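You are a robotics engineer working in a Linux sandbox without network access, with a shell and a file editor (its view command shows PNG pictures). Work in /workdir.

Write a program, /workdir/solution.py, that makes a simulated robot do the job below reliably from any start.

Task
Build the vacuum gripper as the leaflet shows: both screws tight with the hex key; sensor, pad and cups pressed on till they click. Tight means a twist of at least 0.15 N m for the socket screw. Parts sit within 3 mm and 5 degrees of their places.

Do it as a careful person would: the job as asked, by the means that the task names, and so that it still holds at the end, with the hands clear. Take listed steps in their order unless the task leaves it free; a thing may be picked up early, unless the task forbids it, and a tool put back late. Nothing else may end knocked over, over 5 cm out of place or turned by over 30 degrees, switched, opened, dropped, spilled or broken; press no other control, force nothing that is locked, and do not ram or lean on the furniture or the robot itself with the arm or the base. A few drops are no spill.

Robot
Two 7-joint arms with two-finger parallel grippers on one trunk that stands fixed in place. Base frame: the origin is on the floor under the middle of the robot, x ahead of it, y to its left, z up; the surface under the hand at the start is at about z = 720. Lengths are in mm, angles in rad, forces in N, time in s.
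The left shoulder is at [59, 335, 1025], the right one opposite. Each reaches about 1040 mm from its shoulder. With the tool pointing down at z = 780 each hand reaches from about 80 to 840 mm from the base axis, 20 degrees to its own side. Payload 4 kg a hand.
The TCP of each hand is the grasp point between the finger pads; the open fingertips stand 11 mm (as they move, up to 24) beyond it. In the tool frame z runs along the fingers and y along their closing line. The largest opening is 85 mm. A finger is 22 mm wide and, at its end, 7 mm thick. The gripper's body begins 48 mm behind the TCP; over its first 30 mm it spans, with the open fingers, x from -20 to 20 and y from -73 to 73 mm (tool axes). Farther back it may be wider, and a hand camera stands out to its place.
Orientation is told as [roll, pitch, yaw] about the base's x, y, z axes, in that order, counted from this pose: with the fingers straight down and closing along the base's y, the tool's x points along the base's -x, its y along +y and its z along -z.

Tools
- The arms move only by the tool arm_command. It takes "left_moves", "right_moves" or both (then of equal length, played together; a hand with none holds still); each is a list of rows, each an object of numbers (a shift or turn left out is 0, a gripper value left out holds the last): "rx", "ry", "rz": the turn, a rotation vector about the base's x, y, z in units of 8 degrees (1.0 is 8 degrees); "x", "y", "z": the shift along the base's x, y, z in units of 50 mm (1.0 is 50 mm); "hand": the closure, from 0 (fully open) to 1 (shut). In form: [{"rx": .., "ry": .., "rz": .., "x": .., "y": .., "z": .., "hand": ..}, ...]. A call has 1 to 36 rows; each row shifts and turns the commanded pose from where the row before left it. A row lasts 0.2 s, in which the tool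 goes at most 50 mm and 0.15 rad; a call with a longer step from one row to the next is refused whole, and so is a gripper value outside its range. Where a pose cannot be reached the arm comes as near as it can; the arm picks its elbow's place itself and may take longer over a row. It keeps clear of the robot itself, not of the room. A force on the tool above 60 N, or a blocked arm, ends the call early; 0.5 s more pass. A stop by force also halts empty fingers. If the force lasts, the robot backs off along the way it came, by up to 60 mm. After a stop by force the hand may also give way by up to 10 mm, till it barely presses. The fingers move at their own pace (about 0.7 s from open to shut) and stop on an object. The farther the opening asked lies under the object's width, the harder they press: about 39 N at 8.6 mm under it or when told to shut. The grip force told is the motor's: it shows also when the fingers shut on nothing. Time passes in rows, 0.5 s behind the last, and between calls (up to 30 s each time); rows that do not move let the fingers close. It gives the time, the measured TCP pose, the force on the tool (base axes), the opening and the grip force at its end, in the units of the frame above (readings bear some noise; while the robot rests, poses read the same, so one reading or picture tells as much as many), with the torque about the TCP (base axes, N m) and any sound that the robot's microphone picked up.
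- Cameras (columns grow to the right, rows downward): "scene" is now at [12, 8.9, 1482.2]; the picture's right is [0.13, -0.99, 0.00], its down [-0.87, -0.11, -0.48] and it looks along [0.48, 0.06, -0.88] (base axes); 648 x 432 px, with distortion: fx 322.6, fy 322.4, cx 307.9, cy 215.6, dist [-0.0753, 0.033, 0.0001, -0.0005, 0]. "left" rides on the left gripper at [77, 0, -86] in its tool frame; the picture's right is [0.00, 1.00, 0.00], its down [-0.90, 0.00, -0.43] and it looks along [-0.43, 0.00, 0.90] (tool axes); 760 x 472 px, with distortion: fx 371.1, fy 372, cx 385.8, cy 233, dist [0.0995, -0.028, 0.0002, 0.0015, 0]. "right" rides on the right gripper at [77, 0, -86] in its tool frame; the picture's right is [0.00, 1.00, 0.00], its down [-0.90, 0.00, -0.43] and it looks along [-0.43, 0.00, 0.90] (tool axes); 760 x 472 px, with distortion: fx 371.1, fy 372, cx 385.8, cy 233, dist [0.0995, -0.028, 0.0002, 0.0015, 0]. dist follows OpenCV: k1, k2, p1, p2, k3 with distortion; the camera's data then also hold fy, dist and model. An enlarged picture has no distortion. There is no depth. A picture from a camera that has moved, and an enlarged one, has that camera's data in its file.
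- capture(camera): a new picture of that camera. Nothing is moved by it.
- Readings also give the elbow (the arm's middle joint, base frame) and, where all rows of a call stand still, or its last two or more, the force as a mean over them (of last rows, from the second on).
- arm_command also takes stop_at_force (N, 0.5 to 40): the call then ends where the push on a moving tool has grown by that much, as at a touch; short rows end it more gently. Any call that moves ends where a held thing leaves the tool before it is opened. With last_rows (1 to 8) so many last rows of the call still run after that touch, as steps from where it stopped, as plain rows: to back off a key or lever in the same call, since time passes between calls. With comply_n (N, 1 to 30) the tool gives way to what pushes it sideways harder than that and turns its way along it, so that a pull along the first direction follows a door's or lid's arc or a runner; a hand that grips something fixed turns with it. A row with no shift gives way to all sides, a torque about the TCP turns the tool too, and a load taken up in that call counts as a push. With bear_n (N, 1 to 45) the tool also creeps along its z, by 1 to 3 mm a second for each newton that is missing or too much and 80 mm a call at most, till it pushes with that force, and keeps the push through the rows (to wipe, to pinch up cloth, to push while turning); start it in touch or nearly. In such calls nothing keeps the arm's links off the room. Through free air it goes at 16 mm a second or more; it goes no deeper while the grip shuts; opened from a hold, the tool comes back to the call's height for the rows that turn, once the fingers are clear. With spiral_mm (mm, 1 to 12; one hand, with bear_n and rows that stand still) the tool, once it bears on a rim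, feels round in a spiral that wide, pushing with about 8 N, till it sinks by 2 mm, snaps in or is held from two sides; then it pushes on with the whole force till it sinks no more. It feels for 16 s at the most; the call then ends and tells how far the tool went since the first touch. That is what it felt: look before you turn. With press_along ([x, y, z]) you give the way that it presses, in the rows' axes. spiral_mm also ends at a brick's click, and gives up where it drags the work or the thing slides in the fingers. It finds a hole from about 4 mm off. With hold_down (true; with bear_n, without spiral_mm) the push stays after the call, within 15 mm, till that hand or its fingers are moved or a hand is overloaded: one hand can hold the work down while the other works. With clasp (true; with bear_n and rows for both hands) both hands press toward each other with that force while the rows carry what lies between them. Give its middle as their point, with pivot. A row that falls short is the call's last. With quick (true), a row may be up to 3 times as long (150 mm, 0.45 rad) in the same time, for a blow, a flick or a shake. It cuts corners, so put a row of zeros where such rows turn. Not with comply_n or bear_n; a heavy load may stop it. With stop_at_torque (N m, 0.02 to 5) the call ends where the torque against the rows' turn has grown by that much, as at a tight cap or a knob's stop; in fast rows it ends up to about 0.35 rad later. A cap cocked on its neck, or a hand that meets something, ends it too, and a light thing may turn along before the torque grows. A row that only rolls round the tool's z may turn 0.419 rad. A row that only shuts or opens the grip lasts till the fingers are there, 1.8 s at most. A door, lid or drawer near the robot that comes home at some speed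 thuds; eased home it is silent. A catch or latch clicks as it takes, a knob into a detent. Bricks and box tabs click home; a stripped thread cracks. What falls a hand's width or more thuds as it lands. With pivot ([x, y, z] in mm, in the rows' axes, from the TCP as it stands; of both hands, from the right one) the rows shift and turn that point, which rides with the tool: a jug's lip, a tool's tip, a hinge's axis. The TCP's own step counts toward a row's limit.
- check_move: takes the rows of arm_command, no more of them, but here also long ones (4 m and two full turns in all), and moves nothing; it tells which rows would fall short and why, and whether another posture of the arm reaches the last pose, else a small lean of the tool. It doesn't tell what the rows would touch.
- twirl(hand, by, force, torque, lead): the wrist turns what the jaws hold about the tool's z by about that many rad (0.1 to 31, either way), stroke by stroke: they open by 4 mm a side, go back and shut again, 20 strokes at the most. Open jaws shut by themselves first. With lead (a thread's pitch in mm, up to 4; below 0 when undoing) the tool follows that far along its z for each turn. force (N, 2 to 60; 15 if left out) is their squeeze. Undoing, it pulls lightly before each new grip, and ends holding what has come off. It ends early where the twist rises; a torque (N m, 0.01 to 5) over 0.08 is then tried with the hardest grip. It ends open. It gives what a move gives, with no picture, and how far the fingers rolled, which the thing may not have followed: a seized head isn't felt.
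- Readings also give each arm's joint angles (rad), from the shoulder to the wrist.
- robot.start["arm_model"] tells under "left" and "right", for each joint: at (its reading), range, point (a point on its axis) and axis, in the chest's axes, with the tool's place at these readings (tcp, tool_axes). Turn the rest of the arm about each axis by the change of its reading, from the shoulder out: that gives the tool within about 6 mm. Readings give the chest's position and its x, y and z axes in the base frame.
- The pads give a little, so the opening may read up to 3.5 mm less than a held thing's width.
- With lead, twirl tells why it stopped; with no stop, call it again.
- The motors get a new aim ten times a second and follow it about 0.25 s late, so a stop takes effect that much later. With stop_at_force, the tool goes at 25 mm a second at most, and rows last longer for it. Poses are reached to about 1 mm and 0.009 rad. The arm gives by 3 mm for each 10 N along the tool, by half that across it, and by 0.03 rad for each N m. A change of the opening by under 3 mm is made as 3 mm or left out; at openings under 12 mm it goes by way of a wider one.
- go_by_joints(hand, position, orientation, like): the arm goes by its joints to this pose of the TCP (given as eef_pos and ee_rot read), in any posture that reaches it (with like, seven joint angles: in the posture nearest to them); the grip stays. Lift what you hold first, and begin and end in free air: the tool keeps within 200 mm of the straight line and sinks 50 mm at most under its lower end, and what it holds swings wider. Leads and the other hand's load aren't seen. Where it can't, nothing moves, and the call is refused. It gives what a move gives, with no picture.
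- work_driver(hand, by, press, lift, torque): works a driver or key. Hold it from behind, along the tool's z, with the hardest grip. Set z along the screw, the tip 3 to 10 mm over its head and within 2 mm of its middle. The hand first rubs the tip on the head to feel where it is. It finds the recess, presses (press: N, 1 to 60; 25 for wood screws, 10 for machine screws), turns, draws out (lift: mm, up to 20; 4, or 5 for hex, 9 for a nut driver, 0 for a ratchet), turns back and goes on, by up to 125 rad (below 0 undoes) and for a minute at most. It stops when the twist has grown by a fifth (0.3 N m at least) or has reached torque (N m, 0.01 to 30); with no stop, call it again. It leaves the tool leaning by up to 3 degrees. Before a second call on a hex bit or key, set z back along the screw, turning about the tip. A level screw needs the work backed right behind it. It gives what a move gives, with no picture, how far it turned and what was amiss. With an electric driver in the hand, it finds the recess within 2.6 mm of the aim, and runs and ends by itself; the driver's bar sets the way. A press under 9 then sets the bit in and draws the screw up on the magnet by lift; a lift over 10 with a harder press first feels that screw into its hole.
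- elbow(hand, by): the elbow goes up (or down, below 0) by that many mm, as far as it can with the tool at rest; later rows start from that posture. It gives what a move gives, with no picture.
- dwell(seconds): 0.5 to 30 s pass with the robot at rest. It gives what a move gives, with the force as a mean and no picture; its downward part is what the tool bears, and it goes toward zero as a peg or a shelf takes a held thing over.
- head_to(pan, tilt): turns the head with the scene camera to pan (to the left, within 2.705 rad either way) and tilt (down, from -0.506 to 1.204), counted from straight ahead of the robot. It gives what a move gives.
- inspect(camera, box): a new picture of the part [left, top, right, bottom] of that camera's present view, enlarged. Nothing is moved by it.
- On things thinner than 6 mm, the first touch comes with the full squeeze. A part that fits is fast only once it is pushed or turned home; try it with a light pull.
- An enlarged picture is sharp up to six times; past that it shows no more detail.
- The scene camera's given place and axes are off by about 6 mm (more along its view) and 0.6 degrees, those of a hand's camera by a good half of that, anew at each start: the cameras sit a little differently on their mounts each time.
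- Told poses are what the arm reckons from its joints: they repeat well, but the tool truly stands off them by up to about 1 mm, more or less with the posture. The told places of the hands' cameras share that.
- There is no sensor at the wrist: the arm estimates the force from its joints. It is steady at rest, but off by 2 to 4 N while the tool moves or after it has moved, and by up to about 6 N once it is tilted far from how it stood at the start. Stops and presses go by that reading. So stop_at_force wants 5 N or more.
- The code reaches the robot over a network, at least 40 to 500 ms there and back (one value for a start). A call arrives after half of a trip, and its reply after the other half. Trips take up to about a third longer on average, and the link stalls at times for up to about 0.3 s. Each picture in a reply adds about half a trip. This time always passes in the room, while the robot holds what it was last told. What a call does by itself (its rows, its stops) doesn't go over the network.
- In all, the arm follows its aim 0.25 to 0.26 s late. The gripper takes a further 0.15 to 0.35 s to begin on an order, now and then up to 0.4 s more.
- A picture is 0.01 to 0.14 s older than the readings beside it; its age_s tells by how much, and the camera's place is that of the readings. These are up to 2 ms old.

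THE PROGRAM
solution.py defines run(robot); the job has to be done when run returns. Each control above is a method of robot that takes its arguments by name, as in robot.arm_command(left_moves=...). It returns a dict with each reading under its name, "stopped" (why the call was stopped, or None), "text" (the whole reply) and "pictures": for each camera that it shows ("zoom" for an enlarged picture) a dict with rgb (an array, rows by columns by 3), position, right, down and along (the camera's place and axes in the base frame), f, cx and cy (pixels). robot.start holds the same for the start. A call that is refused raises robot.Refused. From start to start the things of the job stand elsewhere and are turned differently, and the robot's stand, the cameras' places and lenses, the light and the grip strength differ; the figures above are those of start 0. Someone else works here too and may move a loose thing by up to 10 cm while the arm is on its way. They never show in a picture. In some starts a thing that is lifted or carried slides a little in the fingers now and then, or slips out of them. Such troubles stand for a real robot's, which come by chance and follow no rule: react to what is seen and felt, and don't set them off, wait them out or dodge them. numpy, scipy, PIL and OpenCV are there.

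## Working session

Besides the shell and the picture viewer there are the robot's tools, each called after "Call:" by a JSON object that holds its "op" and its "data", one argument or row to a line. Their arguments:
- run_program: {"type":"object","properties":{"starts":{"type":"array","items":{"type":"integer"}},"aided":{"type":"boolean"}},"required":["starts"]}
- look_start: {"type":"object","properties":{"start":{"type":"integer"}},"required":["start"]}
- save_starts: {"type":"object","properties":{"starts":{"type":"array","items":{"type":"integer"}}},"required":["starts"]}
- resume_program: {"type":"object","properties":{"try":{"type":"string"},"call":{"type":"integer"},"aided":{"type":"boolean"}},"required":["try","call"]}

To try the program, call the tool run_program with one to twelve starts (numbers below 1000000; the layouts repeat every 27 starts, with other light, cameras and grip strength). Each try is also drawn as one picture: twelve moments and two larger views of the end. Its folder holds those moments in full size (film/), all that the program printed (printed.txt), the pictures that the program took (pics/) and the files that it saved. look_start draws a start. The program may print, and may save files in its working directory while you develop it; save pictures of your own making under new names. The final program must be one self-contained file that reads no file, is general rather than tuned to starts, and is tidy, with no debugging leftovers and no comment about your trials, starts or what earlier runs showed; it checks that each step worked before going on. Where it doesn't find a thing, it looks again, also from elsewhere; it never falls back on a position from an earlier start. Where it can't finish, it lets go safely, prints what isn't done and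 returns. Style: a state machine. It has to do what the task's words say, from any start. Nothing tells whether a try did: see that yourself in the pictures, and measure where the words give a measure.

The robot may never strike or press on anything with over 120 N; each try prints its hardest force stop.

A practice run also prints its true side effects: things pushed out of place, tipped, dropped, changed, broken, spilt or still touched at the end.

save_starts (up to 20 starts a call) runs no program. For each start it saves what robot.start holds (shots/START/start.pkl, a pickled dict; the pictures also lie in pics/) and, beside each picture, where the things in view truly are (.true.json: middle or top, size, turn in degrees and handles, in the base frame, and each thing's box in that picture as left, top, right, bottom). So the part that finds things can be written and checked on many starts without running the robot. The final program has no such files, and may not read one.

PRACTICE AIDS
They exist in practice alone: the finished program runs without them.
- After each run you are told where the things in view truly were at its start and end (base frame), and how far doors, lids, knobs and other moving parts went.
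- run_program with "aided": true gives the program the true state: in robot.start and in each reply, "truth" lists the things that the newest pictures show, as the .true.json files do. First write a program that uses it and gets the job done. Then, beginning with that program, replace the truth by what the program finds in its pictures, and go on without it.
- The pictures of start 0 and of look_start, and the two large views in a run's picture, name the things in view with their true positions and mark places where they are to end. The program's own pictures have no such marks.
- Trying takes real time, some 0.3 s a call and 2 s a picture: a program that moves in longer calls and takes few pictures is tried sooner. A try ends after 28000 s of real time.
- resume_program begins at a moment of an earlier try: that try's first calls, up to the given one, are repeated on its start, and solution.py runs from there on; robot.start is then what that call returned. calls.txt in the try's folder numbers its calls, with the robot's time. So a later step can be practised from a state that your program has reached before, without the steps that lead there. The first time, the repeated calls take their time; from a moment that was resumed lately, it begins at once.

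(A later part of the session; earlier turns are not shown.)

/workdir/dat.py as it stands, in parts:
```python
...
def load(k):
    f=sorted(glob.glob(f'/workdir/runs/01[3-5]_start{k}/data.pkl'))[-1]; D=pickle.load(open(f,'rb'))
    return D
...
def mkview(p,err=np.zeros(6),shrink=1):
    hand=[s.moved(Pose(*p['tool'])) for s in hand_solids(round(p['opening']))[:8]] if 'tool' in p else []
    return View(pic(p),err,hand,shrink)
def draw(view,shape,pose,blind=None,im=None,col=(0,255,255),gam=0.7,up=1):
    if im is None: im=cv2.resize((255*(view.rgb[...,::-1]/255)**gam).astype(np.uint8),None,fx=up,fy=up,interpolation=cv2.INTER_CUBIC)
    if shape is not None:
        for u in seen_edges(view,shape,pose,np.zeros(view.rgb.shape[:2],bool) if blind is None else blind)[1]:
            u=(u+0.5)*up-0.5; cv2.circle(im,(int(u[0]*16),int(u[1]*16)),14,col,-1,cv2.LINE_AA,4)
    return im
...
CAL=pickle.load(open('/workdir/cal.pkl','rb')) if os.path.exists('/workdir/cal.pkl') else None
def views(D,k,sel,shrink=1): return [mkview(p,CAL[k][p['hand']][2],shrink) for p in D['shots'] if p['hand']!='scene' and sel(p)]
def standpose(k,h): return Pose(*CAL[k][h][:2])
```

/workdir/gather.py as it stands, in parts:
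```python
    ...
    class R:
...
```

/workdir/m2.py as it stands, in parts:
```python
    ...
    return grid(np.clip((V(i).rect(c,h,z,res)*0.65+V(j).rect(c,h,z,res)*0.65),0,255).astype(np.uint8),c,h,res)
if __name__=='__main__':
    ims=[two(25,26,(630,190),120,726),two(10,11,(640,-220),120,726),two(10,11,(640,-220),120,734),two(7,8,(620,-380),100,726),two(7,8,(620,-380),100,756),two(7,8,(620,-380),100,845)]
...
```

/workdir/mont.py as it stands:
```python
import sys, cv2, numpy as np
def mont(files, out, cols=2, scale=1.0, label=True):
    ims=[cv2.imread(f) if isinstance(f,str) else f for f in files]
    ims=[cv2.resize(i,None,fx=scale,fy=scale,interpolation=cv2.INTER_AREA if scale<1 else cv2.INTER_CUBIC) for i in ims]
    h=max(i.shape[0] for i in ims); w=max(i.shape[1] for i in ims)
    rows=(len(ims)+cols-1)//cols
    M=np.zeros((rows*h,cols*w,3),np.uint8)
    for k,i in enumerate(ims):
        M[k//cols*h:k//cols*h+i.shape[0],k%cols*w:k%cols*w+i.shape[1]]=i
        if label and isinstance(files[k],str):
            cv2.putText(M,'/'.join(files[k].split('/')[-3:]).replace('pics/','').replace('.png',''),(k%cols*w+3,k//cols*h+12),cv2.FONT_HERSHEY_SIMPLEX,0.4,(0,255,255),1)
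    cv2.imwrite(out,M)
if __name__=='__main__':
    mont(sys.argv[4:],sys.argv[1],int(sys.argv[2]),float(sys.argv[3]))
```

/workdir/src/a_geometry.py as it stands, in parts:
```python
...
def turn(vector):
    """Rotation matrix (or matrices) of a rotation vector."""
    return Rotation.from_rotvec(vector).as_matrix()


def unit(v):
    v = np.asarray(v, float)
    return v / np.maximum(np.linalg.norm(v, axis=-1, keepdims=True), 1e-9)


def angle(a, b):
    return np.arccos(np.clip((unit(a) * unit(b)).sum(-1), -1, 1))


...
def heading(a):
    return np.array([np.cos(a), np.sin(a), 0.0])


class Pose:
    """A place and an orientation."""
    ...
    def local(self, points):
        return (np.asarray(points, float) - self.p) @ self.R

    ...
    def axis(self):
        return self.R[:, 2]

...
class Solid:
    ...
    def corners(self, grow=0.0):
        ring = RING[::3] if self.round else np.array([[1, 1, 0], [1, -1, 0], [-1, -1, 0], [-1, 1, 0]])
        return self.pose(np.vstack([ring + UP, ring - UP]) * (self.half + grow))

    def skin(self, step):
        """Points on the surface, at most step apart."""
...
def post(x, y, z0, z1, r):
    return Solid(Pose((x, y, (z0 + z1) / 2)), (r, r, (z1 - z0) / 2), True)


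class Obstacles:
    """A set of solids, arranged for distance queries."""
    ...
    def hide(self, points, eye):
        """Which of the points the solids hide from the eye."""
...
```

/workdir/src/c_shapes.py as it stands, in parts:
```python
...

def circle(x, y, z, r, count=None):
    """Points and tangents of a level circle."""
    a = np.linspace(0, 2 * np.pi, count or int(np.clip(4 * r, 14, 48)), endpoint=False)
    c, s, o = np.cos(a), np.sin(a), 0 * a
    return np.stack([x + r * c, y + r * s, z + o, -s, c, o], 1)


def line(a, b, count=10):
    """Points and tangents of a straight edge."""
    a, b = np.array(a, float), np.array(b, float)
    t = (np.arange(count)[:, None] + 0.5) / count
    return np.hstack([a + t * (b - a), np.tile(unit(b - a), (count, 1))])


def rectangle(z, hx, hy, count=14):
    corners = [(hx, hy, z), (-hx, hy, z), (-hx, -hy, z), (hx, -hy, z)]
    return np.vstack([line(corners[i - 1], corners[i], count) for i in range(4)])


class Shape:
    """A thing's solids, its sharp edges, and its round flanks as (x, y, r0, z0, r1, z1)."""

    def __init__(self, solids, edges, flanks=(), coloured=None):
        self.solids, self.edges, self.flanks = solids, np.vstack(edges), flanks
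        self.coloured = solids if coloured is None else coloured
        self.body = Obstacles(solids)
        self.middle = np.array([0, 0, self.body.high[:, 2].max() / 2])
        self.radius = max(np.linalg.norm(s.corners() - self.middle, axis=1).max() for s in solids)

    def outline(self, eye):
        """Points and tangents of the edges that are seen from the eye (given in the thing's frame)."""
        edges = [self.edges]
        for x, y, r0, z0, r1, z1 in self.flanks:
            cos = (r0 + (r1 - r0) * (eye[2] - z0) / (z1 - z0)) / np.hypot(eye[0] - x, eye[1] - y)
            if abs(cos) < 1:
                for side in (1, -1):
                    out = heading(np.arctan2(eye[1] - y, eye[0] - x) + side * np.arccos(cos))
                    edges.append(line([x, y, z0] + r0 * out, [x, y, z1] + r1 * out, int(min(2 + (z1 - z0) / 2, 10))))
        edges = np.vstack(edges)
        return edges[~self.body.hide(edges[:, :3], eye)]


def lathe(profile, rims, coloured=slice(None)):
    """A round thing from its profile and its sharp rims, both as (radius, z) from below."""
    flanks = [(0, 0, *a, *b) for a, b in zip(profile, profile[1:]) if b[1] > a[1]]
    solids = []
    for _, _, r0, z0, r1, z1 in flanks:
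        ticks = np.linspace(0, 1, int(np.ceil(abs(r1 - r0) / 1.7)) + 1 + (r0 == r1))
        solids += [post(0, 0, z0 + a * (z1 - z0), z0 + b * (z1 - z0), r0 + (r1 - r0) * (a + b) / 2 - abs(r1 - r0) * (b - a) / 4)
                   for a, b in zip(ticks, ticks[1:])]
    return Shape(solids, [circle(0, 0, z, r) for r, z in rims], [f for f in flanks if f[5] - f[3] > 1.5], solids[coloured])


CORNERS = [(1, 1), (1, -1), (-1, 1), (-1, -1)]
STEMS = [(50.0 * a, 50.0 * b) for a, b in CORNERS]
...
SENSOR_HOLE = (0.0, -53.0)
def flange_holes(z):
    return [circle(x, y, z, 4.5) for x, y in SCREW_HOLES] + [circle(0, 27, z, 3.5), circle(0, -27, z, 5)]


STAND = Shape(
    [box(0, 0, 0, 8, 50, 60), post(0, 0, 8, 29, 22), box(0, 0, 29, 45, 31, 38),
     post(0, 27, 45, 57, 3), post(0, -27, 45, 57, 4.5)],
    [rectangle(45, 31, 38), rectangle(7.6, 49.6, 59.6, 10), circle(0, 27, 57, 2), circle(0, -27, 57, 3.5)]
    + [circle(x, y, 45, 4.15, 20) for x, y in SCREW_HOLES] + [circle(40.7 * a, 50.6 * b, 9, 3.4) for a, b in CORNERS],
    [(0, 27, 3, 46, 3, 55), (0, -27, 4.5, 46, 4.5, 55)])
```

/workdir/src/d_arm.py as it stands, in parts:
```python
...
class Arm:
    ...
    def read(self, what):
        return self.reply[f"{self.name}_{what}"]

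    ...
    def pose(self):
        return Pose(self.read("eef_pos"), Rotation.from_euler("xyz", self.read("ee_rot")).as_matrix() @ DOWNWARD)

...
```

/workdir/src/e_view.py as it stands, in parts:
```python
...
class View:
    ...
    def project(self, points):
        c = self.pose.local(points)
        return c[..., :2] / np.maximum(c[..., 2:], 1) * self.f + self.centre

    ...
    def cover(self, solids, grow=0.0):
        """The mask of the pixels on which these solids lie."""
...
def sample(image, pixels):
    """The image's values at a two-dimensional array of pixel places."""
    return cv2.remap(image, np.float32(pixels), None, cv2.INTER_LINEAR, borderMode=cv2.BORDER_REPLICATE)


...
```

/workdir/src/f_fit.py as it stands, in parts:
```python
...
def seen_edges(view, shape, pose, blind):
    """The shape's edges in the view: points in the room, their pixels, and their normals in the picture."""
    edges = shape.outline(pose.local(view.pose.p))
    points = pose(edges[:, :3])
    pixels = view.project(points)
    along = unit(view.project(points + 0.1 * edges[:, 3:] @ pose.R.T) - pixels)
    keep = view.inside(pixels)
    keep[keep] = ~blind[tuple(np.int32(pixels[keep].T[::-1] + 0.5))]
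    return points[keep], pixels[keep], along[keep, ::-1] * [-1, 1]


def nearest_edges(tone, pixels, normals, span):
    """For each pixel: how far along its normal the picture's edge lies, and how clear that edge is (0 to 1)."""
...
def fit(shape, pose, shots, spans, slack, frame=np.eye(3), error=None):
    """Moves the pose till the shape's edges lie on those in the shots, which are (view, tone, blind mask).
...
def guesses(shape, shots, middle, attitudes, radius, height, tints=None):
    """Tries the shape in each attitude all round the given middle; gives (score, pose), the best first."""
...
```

View /workdir/v/a.png

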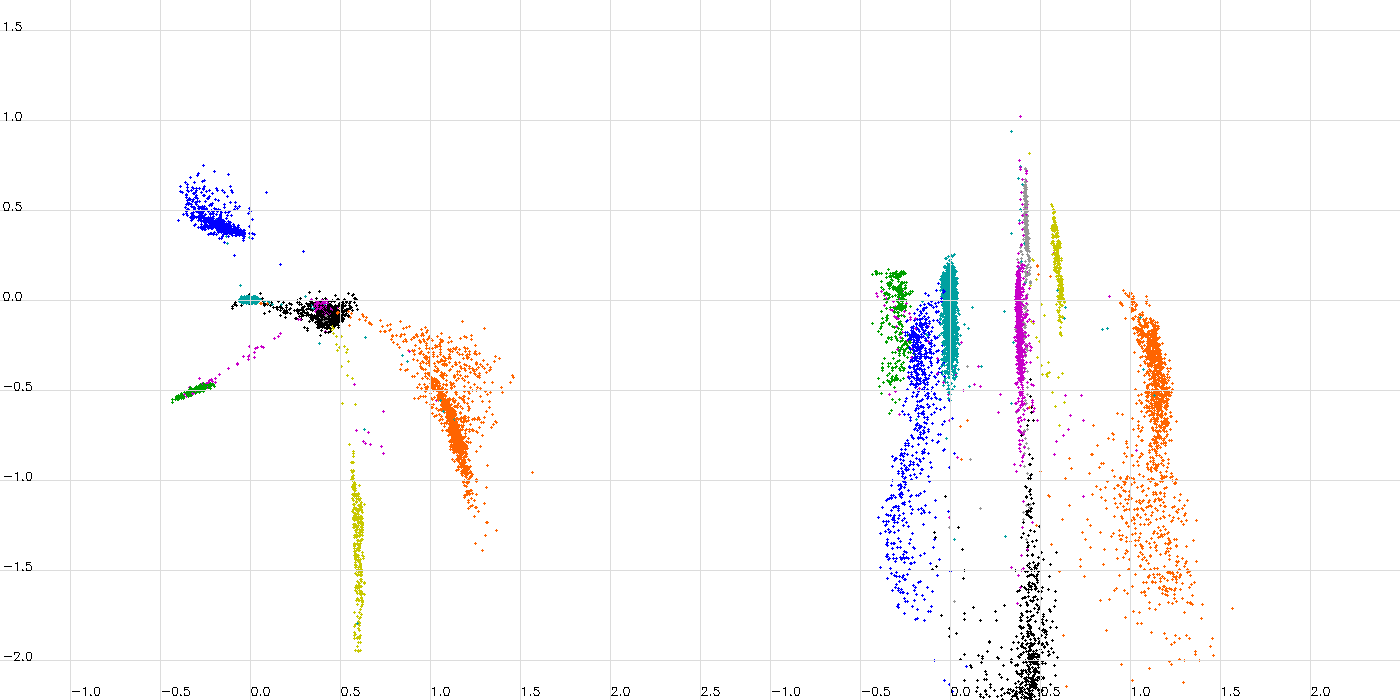

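```bash
cd /workdir && python3 - <<'EOF'
s=open('src/c_shapes.py').read()
s=s.replace("[rectangle(45, 31, 38), rectangle(7.6, 49.6, 59.6, 10), circle","[rectangle(45, 31, 38), circle")
s+='''PLATE = Shape(
    [box(0, 0, 0, 8, 31, 38), post(0, 0, 8, 18, 9), post(0, 0, 18, 28, 5), post(*SENSOR_HOLE, 0, 8, 12)]
    + [solid for x, y in STEMS for solid in (box(0.72 * x, 0.72 * y, 0, 7.6, 20, 7.5, np.arctan2(y, x)),
                                             post(x, y, 0, 7.6, 11), post(x, y, 7.6, 41, 4))],
    flange_holes(8) + [circle(*SENSOR_HOLE, 8, 6.2), circle(*SENSOR_HOLE, 8, 12), circle(0, 0, 28, 4),
                       line((31, -20, 8), (31, 20, 8)), line((-31, -20, 8), (-31, 20, 8)), line((-20, 38, 8), (20, 38, 8))]
    + [circle(x, y, z, r, 18) for x, y in STEMS for z, r in ((41, 3), (7.5, 11))],
    [(0, 0, 9, 9, 9, 17), (0, 0, 5, 20, 5, 27)] + [(x, y, 4, 10, 4, 39) for x, y in STEMS])

GASKET = Shape([box(0, 0, 0, 4, 31, 38)], flange_holes(4) + [rectangle(4, 31, 38)])

KEY = Shape([box(0, 0, 86, 106, 35, 8), post(0, 0, 0, 86, 3.3)],
            [rectangle(105, 34, 7), rectangle(87, 34, 7)], [(0, 0, 3.2, 40, 3.2, 84)])

SCREW = lathe([(3.2, 0), (4, 1), (4, 22), (6.5, 22), (6.5, 30)], [(3.2, 0), (6.5, 22), (6.4, 29.8)])
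SENSOR = lathe([(5, 0), (6, 1), (6, 12), (8, 12), (8, 34)], [(5, 0), (8, 12), (8, 33.5)], slice(2, 3))
PAD = lathe([(11, 0), (11, 14), (18, 14), (18, 18), (26, 18), (26, 27)], [(11, 0), (26, 18), (26, 27)])
SPRING = lathe([(7, 0), (7, 16)], [(7, 0.8), (7, 15.2), (5.4, 15.8), (5.4, 0.2)])
COLLAR = lathe([(9, 0), (9, 10)], [(9, 0), (9, 10), (5.5, 0), (5.5, 10)])
CUP = lathe([(7, 0), (7, 9), (9, 11.5), (7, 13.5), (10.3, 18.5)], [(7, 0), (4, 0), (9, 11.5), (10.3, 18.5)])

'''
open('src/c_shapes.py','w').write(s)
EOF
cat >> dat.py <<'EOF'
NAMES={'suction cup':'cup','guide collar':'collar','cell sensor':'sensor','flange gasket':'gasket','lifting pad':'pad','socket screw':'screw','stem spring':'spring','gripper plate':'plate'}
def tableref(D,k,h):
    V=views(D,k,lambda p:p['hand']==h and p['tag'][0]=='cal',4); px=np.vstack([v.soft.reshape(-1,3) for v in V])
    a=np.log((px[:,0]+6)/(px[:,1]+6)); b=np.log((px[:,2]+6)/(px[:,1]+6)); return np.median(px[(a<np.percentile(a,30))],0)
def pairs(D,k,name,shrink=2):
    P=[p for p in D['shots'] if p['tag'][0]=='part' and NAMES[p['tag'][1]['name']]==name]
    for a,b in zip(P[::2],P[1::2]): yield a['tag'][1],a['hand'],[mkview(p,CAL[k][p['hand']][2],shrink) for p in (a,b)]
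EOF
cat > t5.py <<'EOF'
from dat import *
def ramp(x,a,b): return np.clip((x-a)/(b-a),0,1)
def tint(v,ref,kind):
    l=np.log(v.soft+6)-np.log(ref+6); a,b,g=l[...,0]-l[...,1],l[...,2]-l[...,1],l[...,1]
    if kind=='cup': return ramp(b,.12,.3)
    if kind=='collar': return ramp(a,.6,.9)
    if kind=='sensor': return ramp(b,-.3,-.8)*ramp(a,.2,.4)
    if kind=='screw': return ramp(g,-.8,-1.4)
    if kind=='pad': return ramp(a,.2,.3)*ramp(g-np.median(g),0,.25)
    if kind=='spring': return ramp(cv2.GaussianBlur(abs(g-cv2.GaussianBlur(g,(0,0),3)),(0,0),2),.03,.08)
def sphere(step):
    o=[]
    for t in np.linspace(0,np.pi,int(round(np.pi/step))+1):
        n=max(1,int(2*np.pi*np.sin(t)/step)); o+=[turn(t*heading(2*np.pi*i/n)) for i in range(n)]
    return o
def side(v,P,half=22,res=0.08,mid=0):
    c=P([0,0,mid]); d=c-v.pose.p; s=unit(np.cross(P.axis,d)); g=np.arange(-half,half,res); a,b=np.meshgrid(g,g[::-1])
    im=sample(v.rgb,v.project(c+a[...,None]*s+b[...,None]*P.axis)); im=(255*(im[...,::-1]/255)**0.6).astype(np.uint8)
    for z in range(int(mid-half),int(mid+half)):
        y=int((half-(z-mid))/res); cv2.line(im,(0,y),(12 if z%5==0 else 5,y),(0,255,255)); 
        if z%5==0: cv2.putText(im,str(z),(14,y+4),0,0.4,(0,255,255))
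    for x in range(-int(half),int(half)): X=int((x+half)/res); cv2.line(im,(X,0),(X,12 if x%5==0 else 5),(0,255,255))
    return im,lambda r,z:(int((r+half)/res),int((half-(z-mid))/res))
if __name__=='__main__':
  ims=[]
  for k,name,sh,sel in((19,'cup',CUP,80),(19,'sensor',SENSOR,80),(5,'screw',SCREW,70),(4,'pad',PAD,40),(13,'spring',SPRING,80),(3,'pad',PAD,40)):
    D=load(k)
    for T,h,V in pairs(D,k,name,1):
        if not sel<T['tilt']<150: continue
        ref=tableref(D,k,h); V2=[mkview(p,CAL[k][h][2],2) for p in D['shots'] if p['tag'][0]=='part' and p['tag'][1]==T]
        shots=[(v,v.tone,v.cover(v.hand,2)) for v in V2]; t0=time.time()
        G=guesses(sh,shots,np.array(T['centre']),sphere(0.3),8,6,[tint(v,ref,name) for v in V2])
        F=sorted([fit(sh,g[1],shots,[2,1.5,1,.7,.5],[3,3,3,.3,.3,.3]) for g in G[:6]],key=lambda f:-f[1])
        P=F[0][0]; print(name,T['centre'],T['tilt'],np.round(P(sh.middle),1),round(np.degrees(P.tilt)),[round(float(f[1]),2) for f in F],round(time.time()-t0,1))
        v=min(V,key=lambda v:abs(P.axis@unit(P.p-v.pose.p))); print(' view angle',np.degrees(angle(P.axis,P.p-v.pose.p)))
        im,f=side(v,P,sh.radius+3,(sh.radius+3)/280,sh.middle[2])
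        for _,_,r0,z0,r1,z1 in sh.flanks:
            cv2.line(im,f(r0,z0),f(r1,z1),(0,0,255)); cv2.line(im,f(-r0,z0),f(-r1,z1),(0,0,255))
        ims.append(im); break
  mont(ims,'v/a.png',3,1)
EOF
python3 t5.py
```

```text
sensor [558.0, -172.0, 728.0] 90 [ 558.2 -172.2  728.8] 89 [0.78, 0.78, 0.78, 0.76, 0.45, 0.32] 0.9
 view angle 108.47287265591585
screw [666.0, -290.0, 725.0] 81 [ 666.6 -290.1  726. ] 81 [0.89, 0.88, 0.41, 0.4, 0.33, 0.32] 0.9
 view angle 120.50457782986442
pad [704.0, 309.0, 737.0] 50 [703.6 308.4 737.3] 52 [0.82, 0.36, 0.32, 0.28, 0.26, 0.24] 1.3
 view angle 107.93944603636837
spring [520.0, 117.0, 727.0] 90 [519.3 118.4 721.4] 110 [0.54, 0.53, 0.52, 0.48, 0.48, 0.48] 0.7
 view angle 87.5895162089991
pad [723.0, 210.0, 737.0] 50 [723.3 210.5 737.1] 52 [0.77, 0.43, 0.42, 0.4, 0.34, 0.34] 1.0
 view angle 106.01432938916064
```

View /workdir/v/a.png

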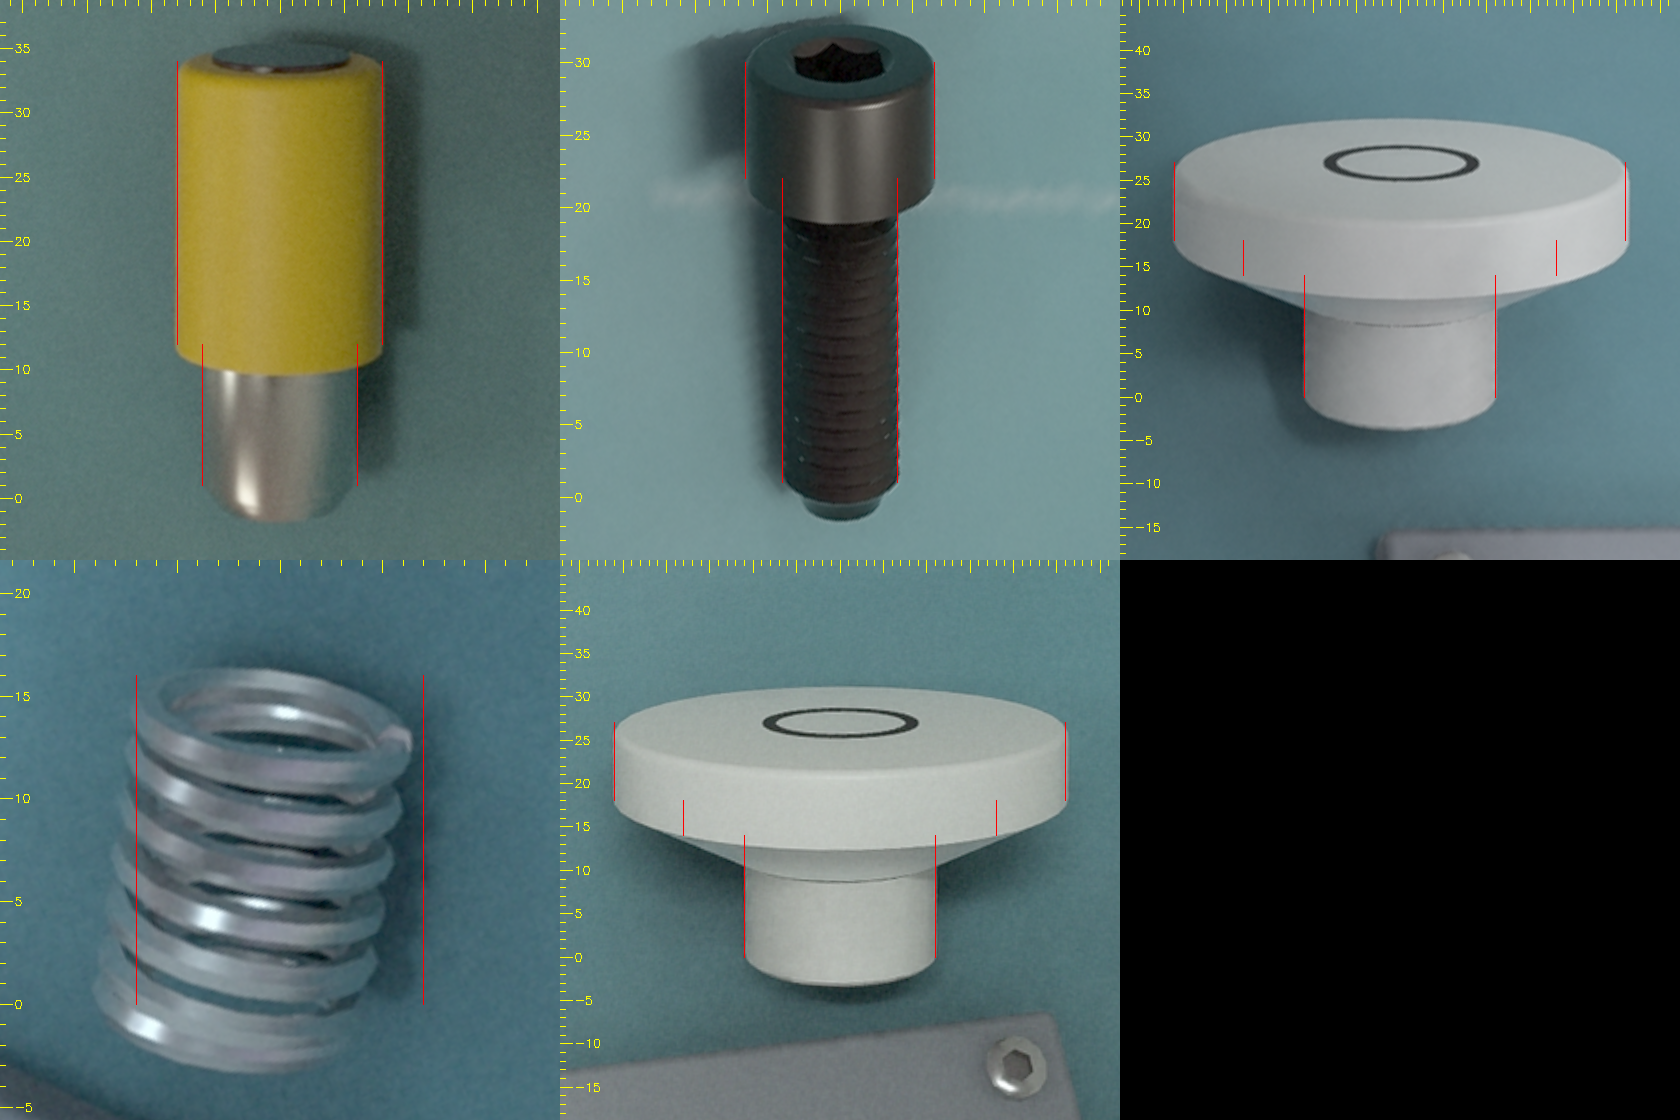

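```bash
cd /workdir && python3 - <<'EOF'
s=open('src/c_shapes.py').read()
a=s.index("SCREW = lathe")
s=s[:a]+'''SCREW = lathe([(3, 0), (4, 1.3), (4, 22), (6.5, 22), (6.5, 30)], [(2.8, 0), (6.5, 22), (6.4, 29.8)])
SENSOR = lathe([(4.5, 0), (6, 1.5), (6, 12), (8, 12), (8, 34)], [(4.5, 0), (8, 12), (7.8, 33.7), (5.4, 34.2)], slice(2, 3))
PAD = lathe([(11, 0), (11, 11.5), (24, 18), (26, 18), (26, 27)], [(11, 0), (26, 18), (25.8, 26.8), (9, 27), (7.6, 27)])
COLLAR = lathe([(9, 0), (9, 10)], [(8.9, 0.1), (8.9, 9.9), (5.5, 0), (5.5, 10)])
CUP = lathe([(7, 0), (7, 9), (9, 11.5), (7, 13.5), (10.3, 18.5)], [(7, 0), (4, 0), (9, 11.5), (10.3, 18.5)])
SPRING = Shape([post(0, 0, 0, 16, 7)], [circle(0, 0, z, r, 30) for z in (0.9, 15.1) for r in (5.3, 7)],
               [(0, 0, 6.9, 1, 6.9, 15)], opaque=[post(0, 0, 1, 15, 6.8)])

'''
s=s.replace("def __init__(self, solids, edges, flanks=(), coloured=None):","def __init__(self, solids, edges, flanks=(), coloured=None, opaque=None):")
s=s.replace("""        self.coloured = solids if coloured is None else coloured
        self.body = Obstacles(solids)
        self.middle = np.array([0, 0, self.body.high[:, 2].max() / 2])
""","""        self.coloured, self.opaque = coloured or solids, Obstacles(opaque or solids)
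        self.height = max(s.corners()[:, 2].max() for s in solids)
        self.middle = UP * self.height / 2
        self.skin = np.vstack([s.skin(max(3.5, s.half.max() / 5)) for s in solids])
""").replace("~self.body.hide","~self.opaque.hide")
open('src/c_shapes.py','w').write(s)
EOF
cat > t6.py <<'EOF'
from t5 import *
ims=[]
for k in K:
    D=load(k)
    for T,h,V in pairs(D,k,'cup',1):
        if T['tilt']==0 and k>1: continue
        ref=tableref(D,k,h); V2=[mkview(p,CAL[k][h][2],2) for p in D['shots'] if p['tag'][0]=='part' and p['tag'][1]==T]; sh=CUP
        shots=[(v,v.tone,v.cover(v.hand,2)) for v in V2]; t0=time.time()
        G=guesses(sh,shots,np.array(T['centre']),sphere(0.3),8,6,[tint(v,ref,'cup') for v in V2])
        F=sorted([fit(sh,g[1],shots,[2,1.5,1,.7,.5],[3,3,3,.3,.3,.3]) for g in G[:6]],key=lambda f:-f[1])
        P=F[0][0]; print(k,T['centre'],T['tilt'],np.round(P(sh.middle),1),round(np.degrees(P.tilt)),[round(float(f[1]),2) for f in F],round(time.time()-t0,1))
        v=min(V,key=lambda v:abs(P.axis@unit(P.p-v.pose.p)))
        if 30<T['tilt']<150:
            im,f=side(v,P,sh.radius+3,(sh.radius+3)/230,sh.middle[2])
            for _,_,r0,z0,r1,z1 in sh.flanks:
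                cv2.line(im,f(r0,z0),f(r1,z1),(0,0,255)); cv2.line(im,f(-r0,z0),f(-r1,z1),(0,0,255))
            ims.append(im)
        else: ims.append(draw(v,sh,P,up=2)[242:702,530:990])
mont(ims[:12],'v/a.png',4,1)
EOF
python3 t6.py
```

```text
0 [679.0, 324.0, 729.0] 0 [675.6 323.8 731.9] 29 [0.54, 0.52, 0.5, 0.5, 0.48, 0.47] 1.0
0 [761.0, -107.0, 729.0] 0 [ 760.8 -109.2  732.4] 14 [0.61, 0.55, 0.54, 0.53, 0.51, 0.5] 0.9
1 [609.0, 398.0, 729.0] 0 [607.3 398.  728.8] 1 [0.58, 0.55, 0.55, 0.53, 0.51, 0.48] 1.0
1 [479.0, 95.0, 729.0] 0 [478.7  95.3 731.2] 3 [0.54, 0.53, 0.53, 0.52, 0.52, 0.5] 0.9
5 [460.0, 312.0, 729.0] 81 [460.9 311.  730.1] 80 [0.61, 0.58, 0.57, 0.4, 0.35, 0.23] 0.8
10 [505.0, 28.0, 729.0] 180 [505.4  27.9 730.3] 179 [0.66, 0.64, 0.64, 0.58, 0.56, 0.55] 1.1
15 [684.0, -89.0, 729.0] 180 [684.3 -89.8 729.8] 177 [0.68, 0.67, 0.66, 0.57, 0.56, 0.5] 1.1
19 [546.0, 114.0, 729.0] 180 [545.4 113.4 728.8] 177 [0.62, 0.61, 0.61, 0.56, 0.53, 0.51] 1.1
19 [824.0, 85.0, 729.0] 80 [822.6  85.7 729.9] 81 [0.63, 0.58, 0.34, 0.33, 0.27, 0.24] 1.1
```

View /workdir/v/a.png

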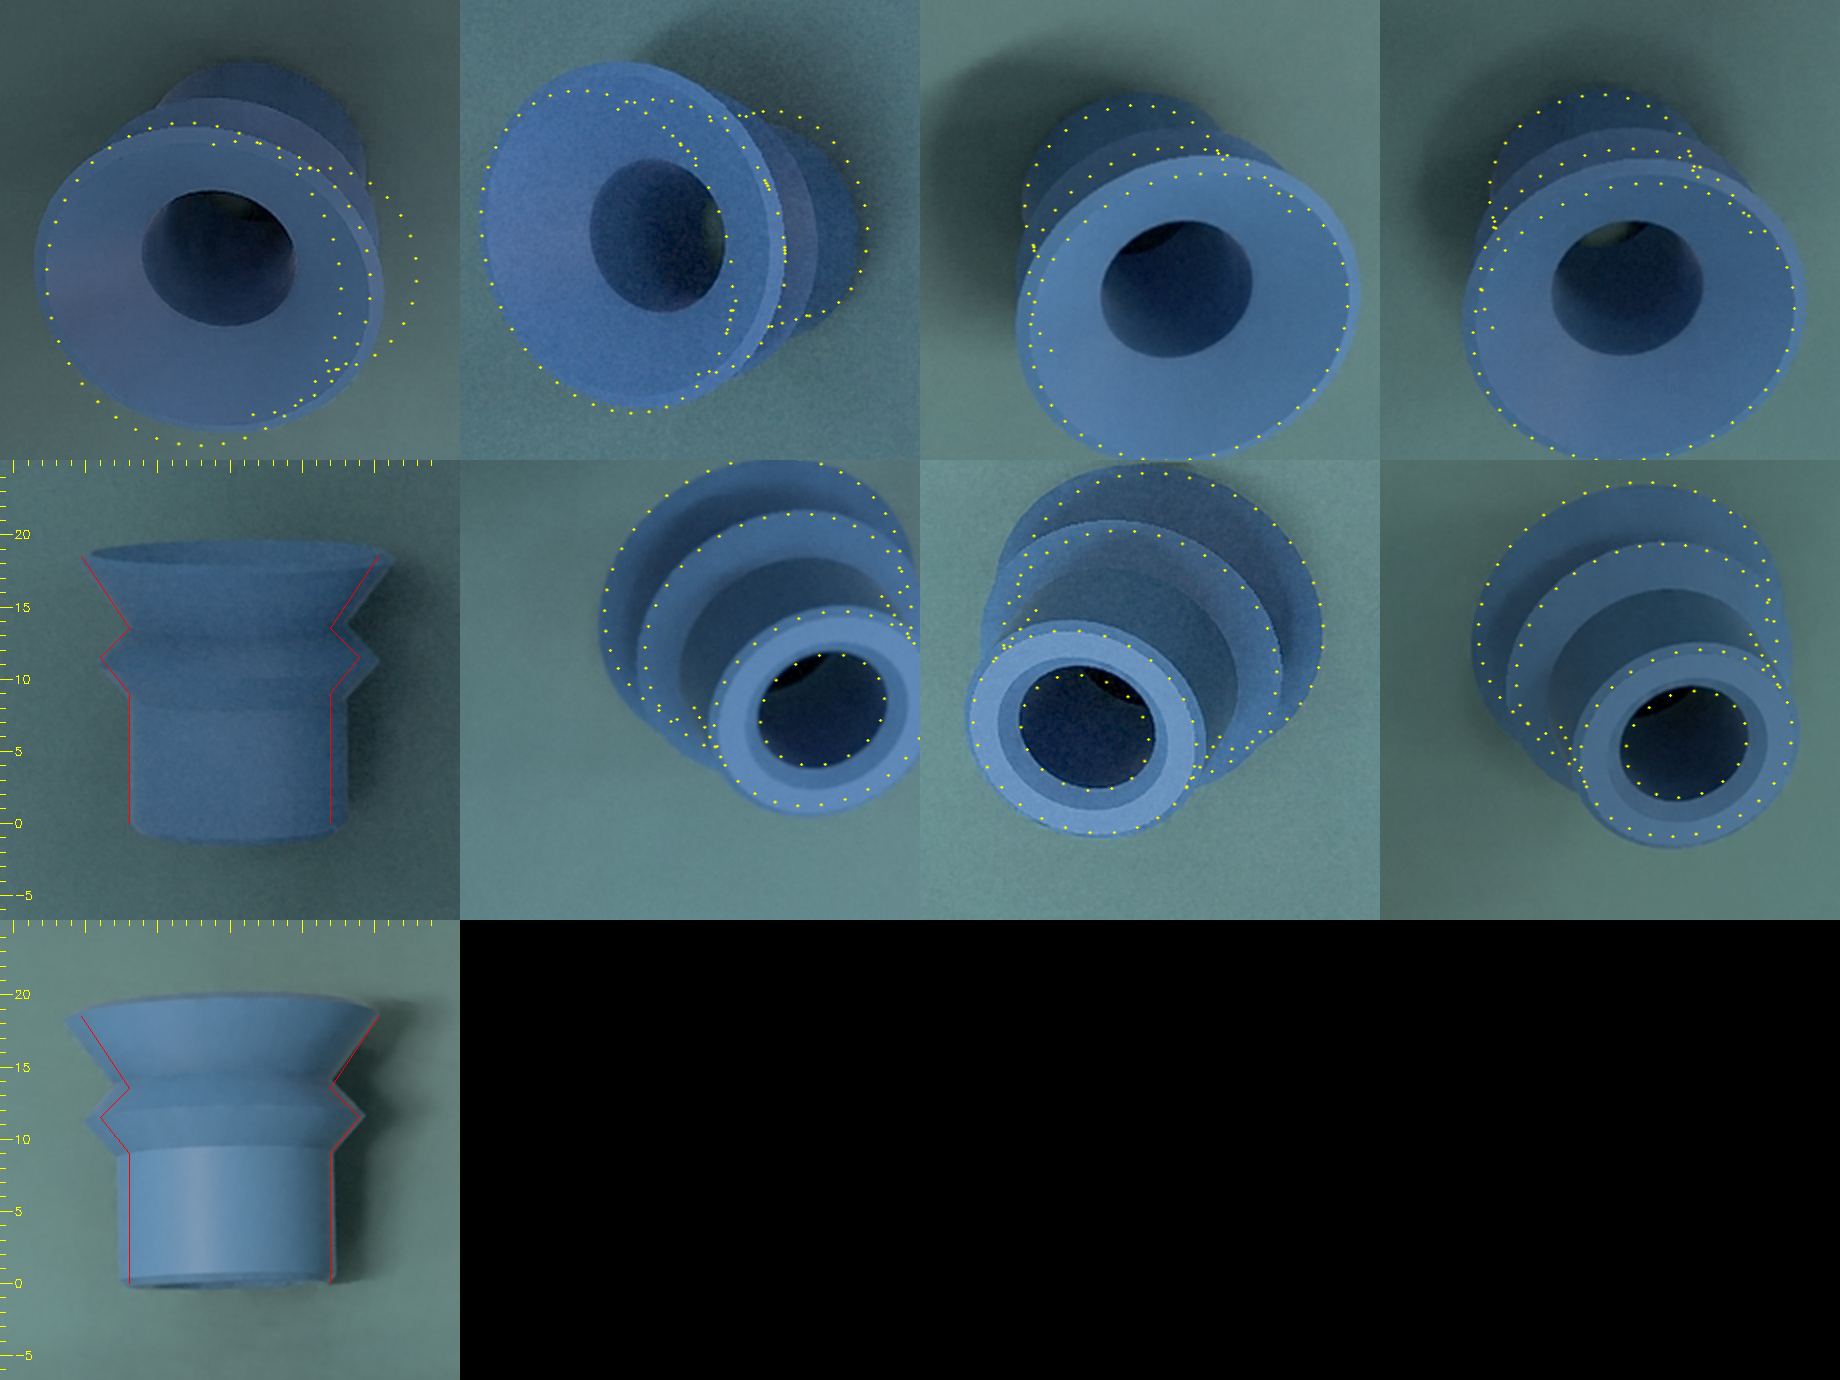

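```bash
cd /workdir && python3 - <<'EOF'
s=open('src/c_shapes.py').read()
s=s.replace("CUP = lathe([(7, 0), (7, 9), (9, 11.5), (7, 13.5), (10.3, 18.5)], [(7, 0), (4, 0), (9, 11.5), (10.3, 18.5)])",
"CUP = lathe([(7.5, 0), (7.5, 9), (9.7, 11.5), (7.5, 14), (10.9, 18.7)],\n            [(7.3, 0.2), (4.3, 1, -1), (9.7, 11.5), (10.9, 18.7), (5, 14.5, 4.2)])")
s=s.replace("COLLAR = lathe([(9, 0), (9, 10)], [(8.9, 0.1), (8.9, 9.9), (5.5, 0), (5.5, 10)])",
"COLLAR = lathe([(9, 0), (9, 10)], [(8.9, 0.1), (8.9, 9.9), (5.5, 0), (5.5, 10)])")
s=s.replace('''def circle(x, y, z, r, count=None):
    """Points and tangents of a level circle."""''','''def circle(x, y, z, r, count=None, sunk=0.0):
    """Points and tangents of a level circle; sunk is how far it lies under the face that it is seen through."""''')
s=s.replace("-s, c, o], 1)","-s, c, o, sunk + o], 1)").replace("np.tile(unit(b - a), (count, 1))])","np.tile([*unit(b - a), 0], (count, 1))])")
s=s.replace("self.opaque.hide(edges[:, :3], eye)","self.opaque.hide(edges[:, :3] + edges[:, 6:] * UP, eye)")
s=s.replace("[circle(0, 0, z, r) for r, z in rims]","[circle(0, 0, z, r, None, *sunk) for r, z, *sunk in rims]")
open('src/c_shapes.py','w').write(s)
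s=open('src/f_fit.py').read()
s=s.replace("edges[:, 3:] @","edges[:, 3:6] @")
open('src/f_fit.py','w').write(s)
EOF
cat > t7.py <<'EOF'
# refine rim radii/heights from residuals with upright parts at known heights
from t5 import *
def rims(name,sh,cands,tilt):
    acc={c:[] for c in cands}
    for k in K[:9] if tilt==0 else K:
        D=load(k)
        for T,h,V in pairs(D,k,name,2):
            if T['tilt']!=tilt: continue
            ref=tableref(D,k,h); shots=[(v,v.tone,v.cover(v.hand,2)) for v in V]; R=turn([np.radians(tilt),0,0])
            g=guesses(sh,shots,np.array(T['centre']),[R],5,0,[tint(v,ref,name) for v in V])[0]
            for s in shots:
                P,sc,_=fit(sh,g[1],[s],[1.5,1,.7,.5],[3,3,0,0,0,0]); v=s[0]
                for r,z in cands:
                    e=circle(0,0,z,r,24); pts=P(e[:,:3]); rad=e[:,:3]*[1,1,0]/r
                    px=v.project(pts); t=unit(v.project(pts+.1*e[:,3:6]@P.R.T)-px); n=t[:,::-1]*[-1,1]
                    off,cl=nearest_edges(v.tone,px,n,3)
                    A=np.c_[((v.project(pts+rad@P.R.T)-px)*n).sum(1),((v.project(pts+P.axis)-px)*n).sum(1)]
                    vis=~sh.opaque.hide(np.c_[e[:,:2],e[:,2]*0+(z if r>6.5 else (sh.height if z>sh.height/2 else 0))],P.local(v.pose.p))
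                    acc[r,z].append(np.c_[A,off,cl*vis])
    for c,a in acc.items():
        a=np.vstack(a); x=np.zeros(2)
        for _ in range(10):
            w=a[:,3]/(1+((a[:,2]-a[:,:2]@x)/.7)**2); x=np.linalg.solve(a[:,:2].T@(w[:,None]*a[:,:2])+np.eye(2),a[:,:2].T@(w*a[:,2]))
        print(name,tilt,c,'->',np.round(np.array(c)+x,2),'clear',round(a[:,3].mean(),2),'inl',round(w.mean(),2))
rims('cup',CUP,[(7.3,.2),(9.7,11.5),(10.9,18.7),(5,14.5)],0)
rims('cup',CUP,[(7.3,.2),(9.7,11.5),(10.9,18.7),(4.3,1),(5.3,0)],180)
rims('collar',COLLAR,[(8.9,.1),(8.9,9.9),(5.5,10),(4.4,9)],0)
rims('spring',SPRING,[(7,.9),(7,15.1),(5.3,15.1)],0)
rims('pad',PAD,[(26,18),(25.8,26.8),(9,27),(7.6,27)],0)
EOF
python3 t7.py
```

```text
cup 0 (7.3, 0.2) -> [7.49 0.49] clear 0.45 inl 0.41
cup 0 (9.7, 11.5) -> [ 9.78 11.42] clear 0.5 inl 0.42
cup 0 (10.9, 18.7) -> [11.08 18.74] clear 1.0 inl 0.95
cup 0 (5, 14.5) -> [ 4.86 15.29] clear 1.0 inl 0.95
cup 180 (7.3, 0.2) -> [7.5 0.3] clear 1.0 inl 0.79
cup 180 (9.7, 11.5) -> [ 9.87 11.29] clear 0.7 inl 0.62
cup 180 (10.9, 18.7) -> [11.09 18.2 ] clear 0.71 inl 0.6
cup 180 (4.3, 1) -> [4.16 0.64] clear 1.0 inl 0.95
cup 180 (5.3, 0) -> [ 5.02 -0.95] clear 0.99 inl 0.66
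collar 0 (8.9, 0.1) -> [9.   0.55] clear 0.54 inl 0.49
collar 0 (8.9, 9.9) -> [9.05 9.72] clear 1.0 inl 0.94
collar 0 (5.5, 10) -> [ 5.28 10.47] clear 0.98 inl 0.72
collar 0 (4.4, 9) -> [4.28 9.26] clear 1.0 inl 0.95
spring 0 (7, 0.9) -> [6.74 0.24] clear 0.6 inl 0.35
spring 0 (7, 15.1) -> [ 6.46 14.79] clear 0.96 inl 0.65
spring 0 (5.3, 15.1) -> [ 5.34 15.1 ] clear 0.99 inl 0.54
pad 0 (26, 18) -> [26.08 18.37] clear 0.46 inl 0.41
pad 0 (25.8, 26.8) -> [26.07 26.46] clear 1.0 inl 0.89
pad 0 (9, 27) -> [ 8.93 27.08] clear 1.0 inl 0.98
pad 0 (7.6, 27) -> [ 7.6  27.07] clear 1.0 inl 0.98
```

```bash
cd /workdir && python3 - <<'EOF'
s=open('src/c_shapes.py').read()
a=s.index("PAD = lathe")
s=s[:a]+'''PAD = lathe([(11, 0), (11, 11.5), (24, 18), (26, 18), (26, 27)], [(11, 0.3), (26, 18.3), (26, 26.5), (8.9, 27), (7.6, 27)])
COLLAR = lathe([(9, 0), (9, 10)], [(9, 0.4), (9, 9.6), (4.3, 0.8, -0.8), (4.3, 9.2, 0.8)])
CUP = lathe([(7.5, 0), (7.5, 9), (9.8, 11.4), (7.5, 14), (11, 18.7)],
            [(7.5, 0.4), (4.15, 0.8, -0.8), (9.8, 11.4), (11, 18.5), (4.85, 15.2, 3.5)])
SPRING = Shape([post(0, 0, 0, 16, 7)], [circle(0, 0, z, r, 30) for z in (1, 15) for r in (5.3, 6.8)],
               [(0, 0, 6.8, 1, 6.8, 15)], opaque=[post(0, 0, 1, 15, 6.8)])

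PEGS = [(x, y) for x in (-75, -25, 25) for y in (-75, -25, 25, 75)] + [(80, 40)]
BASES = [box(0, 215, 0, 6, 110, 100), box(0, -200, 0, 6, 110, 70), box(-20, -375, 0, 6, 23, 75), STAND.solids[0]]
FITTINGS = ([post(x, 215 + y, 6, 13.5, 3) for x, y in PEGS] + [post(80, 175, 6, 20, 13)]
            + [box(x, y, 6, 14, 25, 4) for x in (45, -70) for y in (-185, -215)]
            + [post(b.pose.p[0] + i * (b.half[0] - inset), b.pose.p[1] + j * (b.half[1] - inset), 6, b.half[2] * 2 + 1.5, 3.5)
               for b, inset in zip(BASES, (6, 6, 6, 9.3)) for i, j in CORNERS])
RACK = box(-20, -375, 6, 36, 13, 60)
KEY_HOME = Pose((-20, -420, 3))

'''
open('src/c_shapes.py','w').write(s)
EOF
python3 - <<'EOF'
from dat import *
ims=[]
for k,i in ((0,4),(0,5),(3,9),(3,10),(3,13),(3,12)):
    D=load(k); P=[p for p in D['shots'] if p['tag'][0]=='survey'][i]; v=mkview(P,CAL[k][P['hand']][2]); S=standpose(k,P['hand']); S=Pose(S.p)
    im=draw(v,None,None)
    for s in BASES+FITTINGS+[RACK]+STAND.solids: cv2.polylines(im,[cv2.convexHull(np.int32(v.project(S(s.corners()))*8))],True,(0,255,255),1,cv2.LINE_AA,3)
    ims.append(im)
mont(ims,'v/a.png',3,0.85)
ims=[]
for k in (0,4,19):
    D=load(k); ims.append(draw(mkview(D['shots'][1]),None,None))
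mont(ims,'v/b.png',3,1)
EOF
```

```text
(no output)
```

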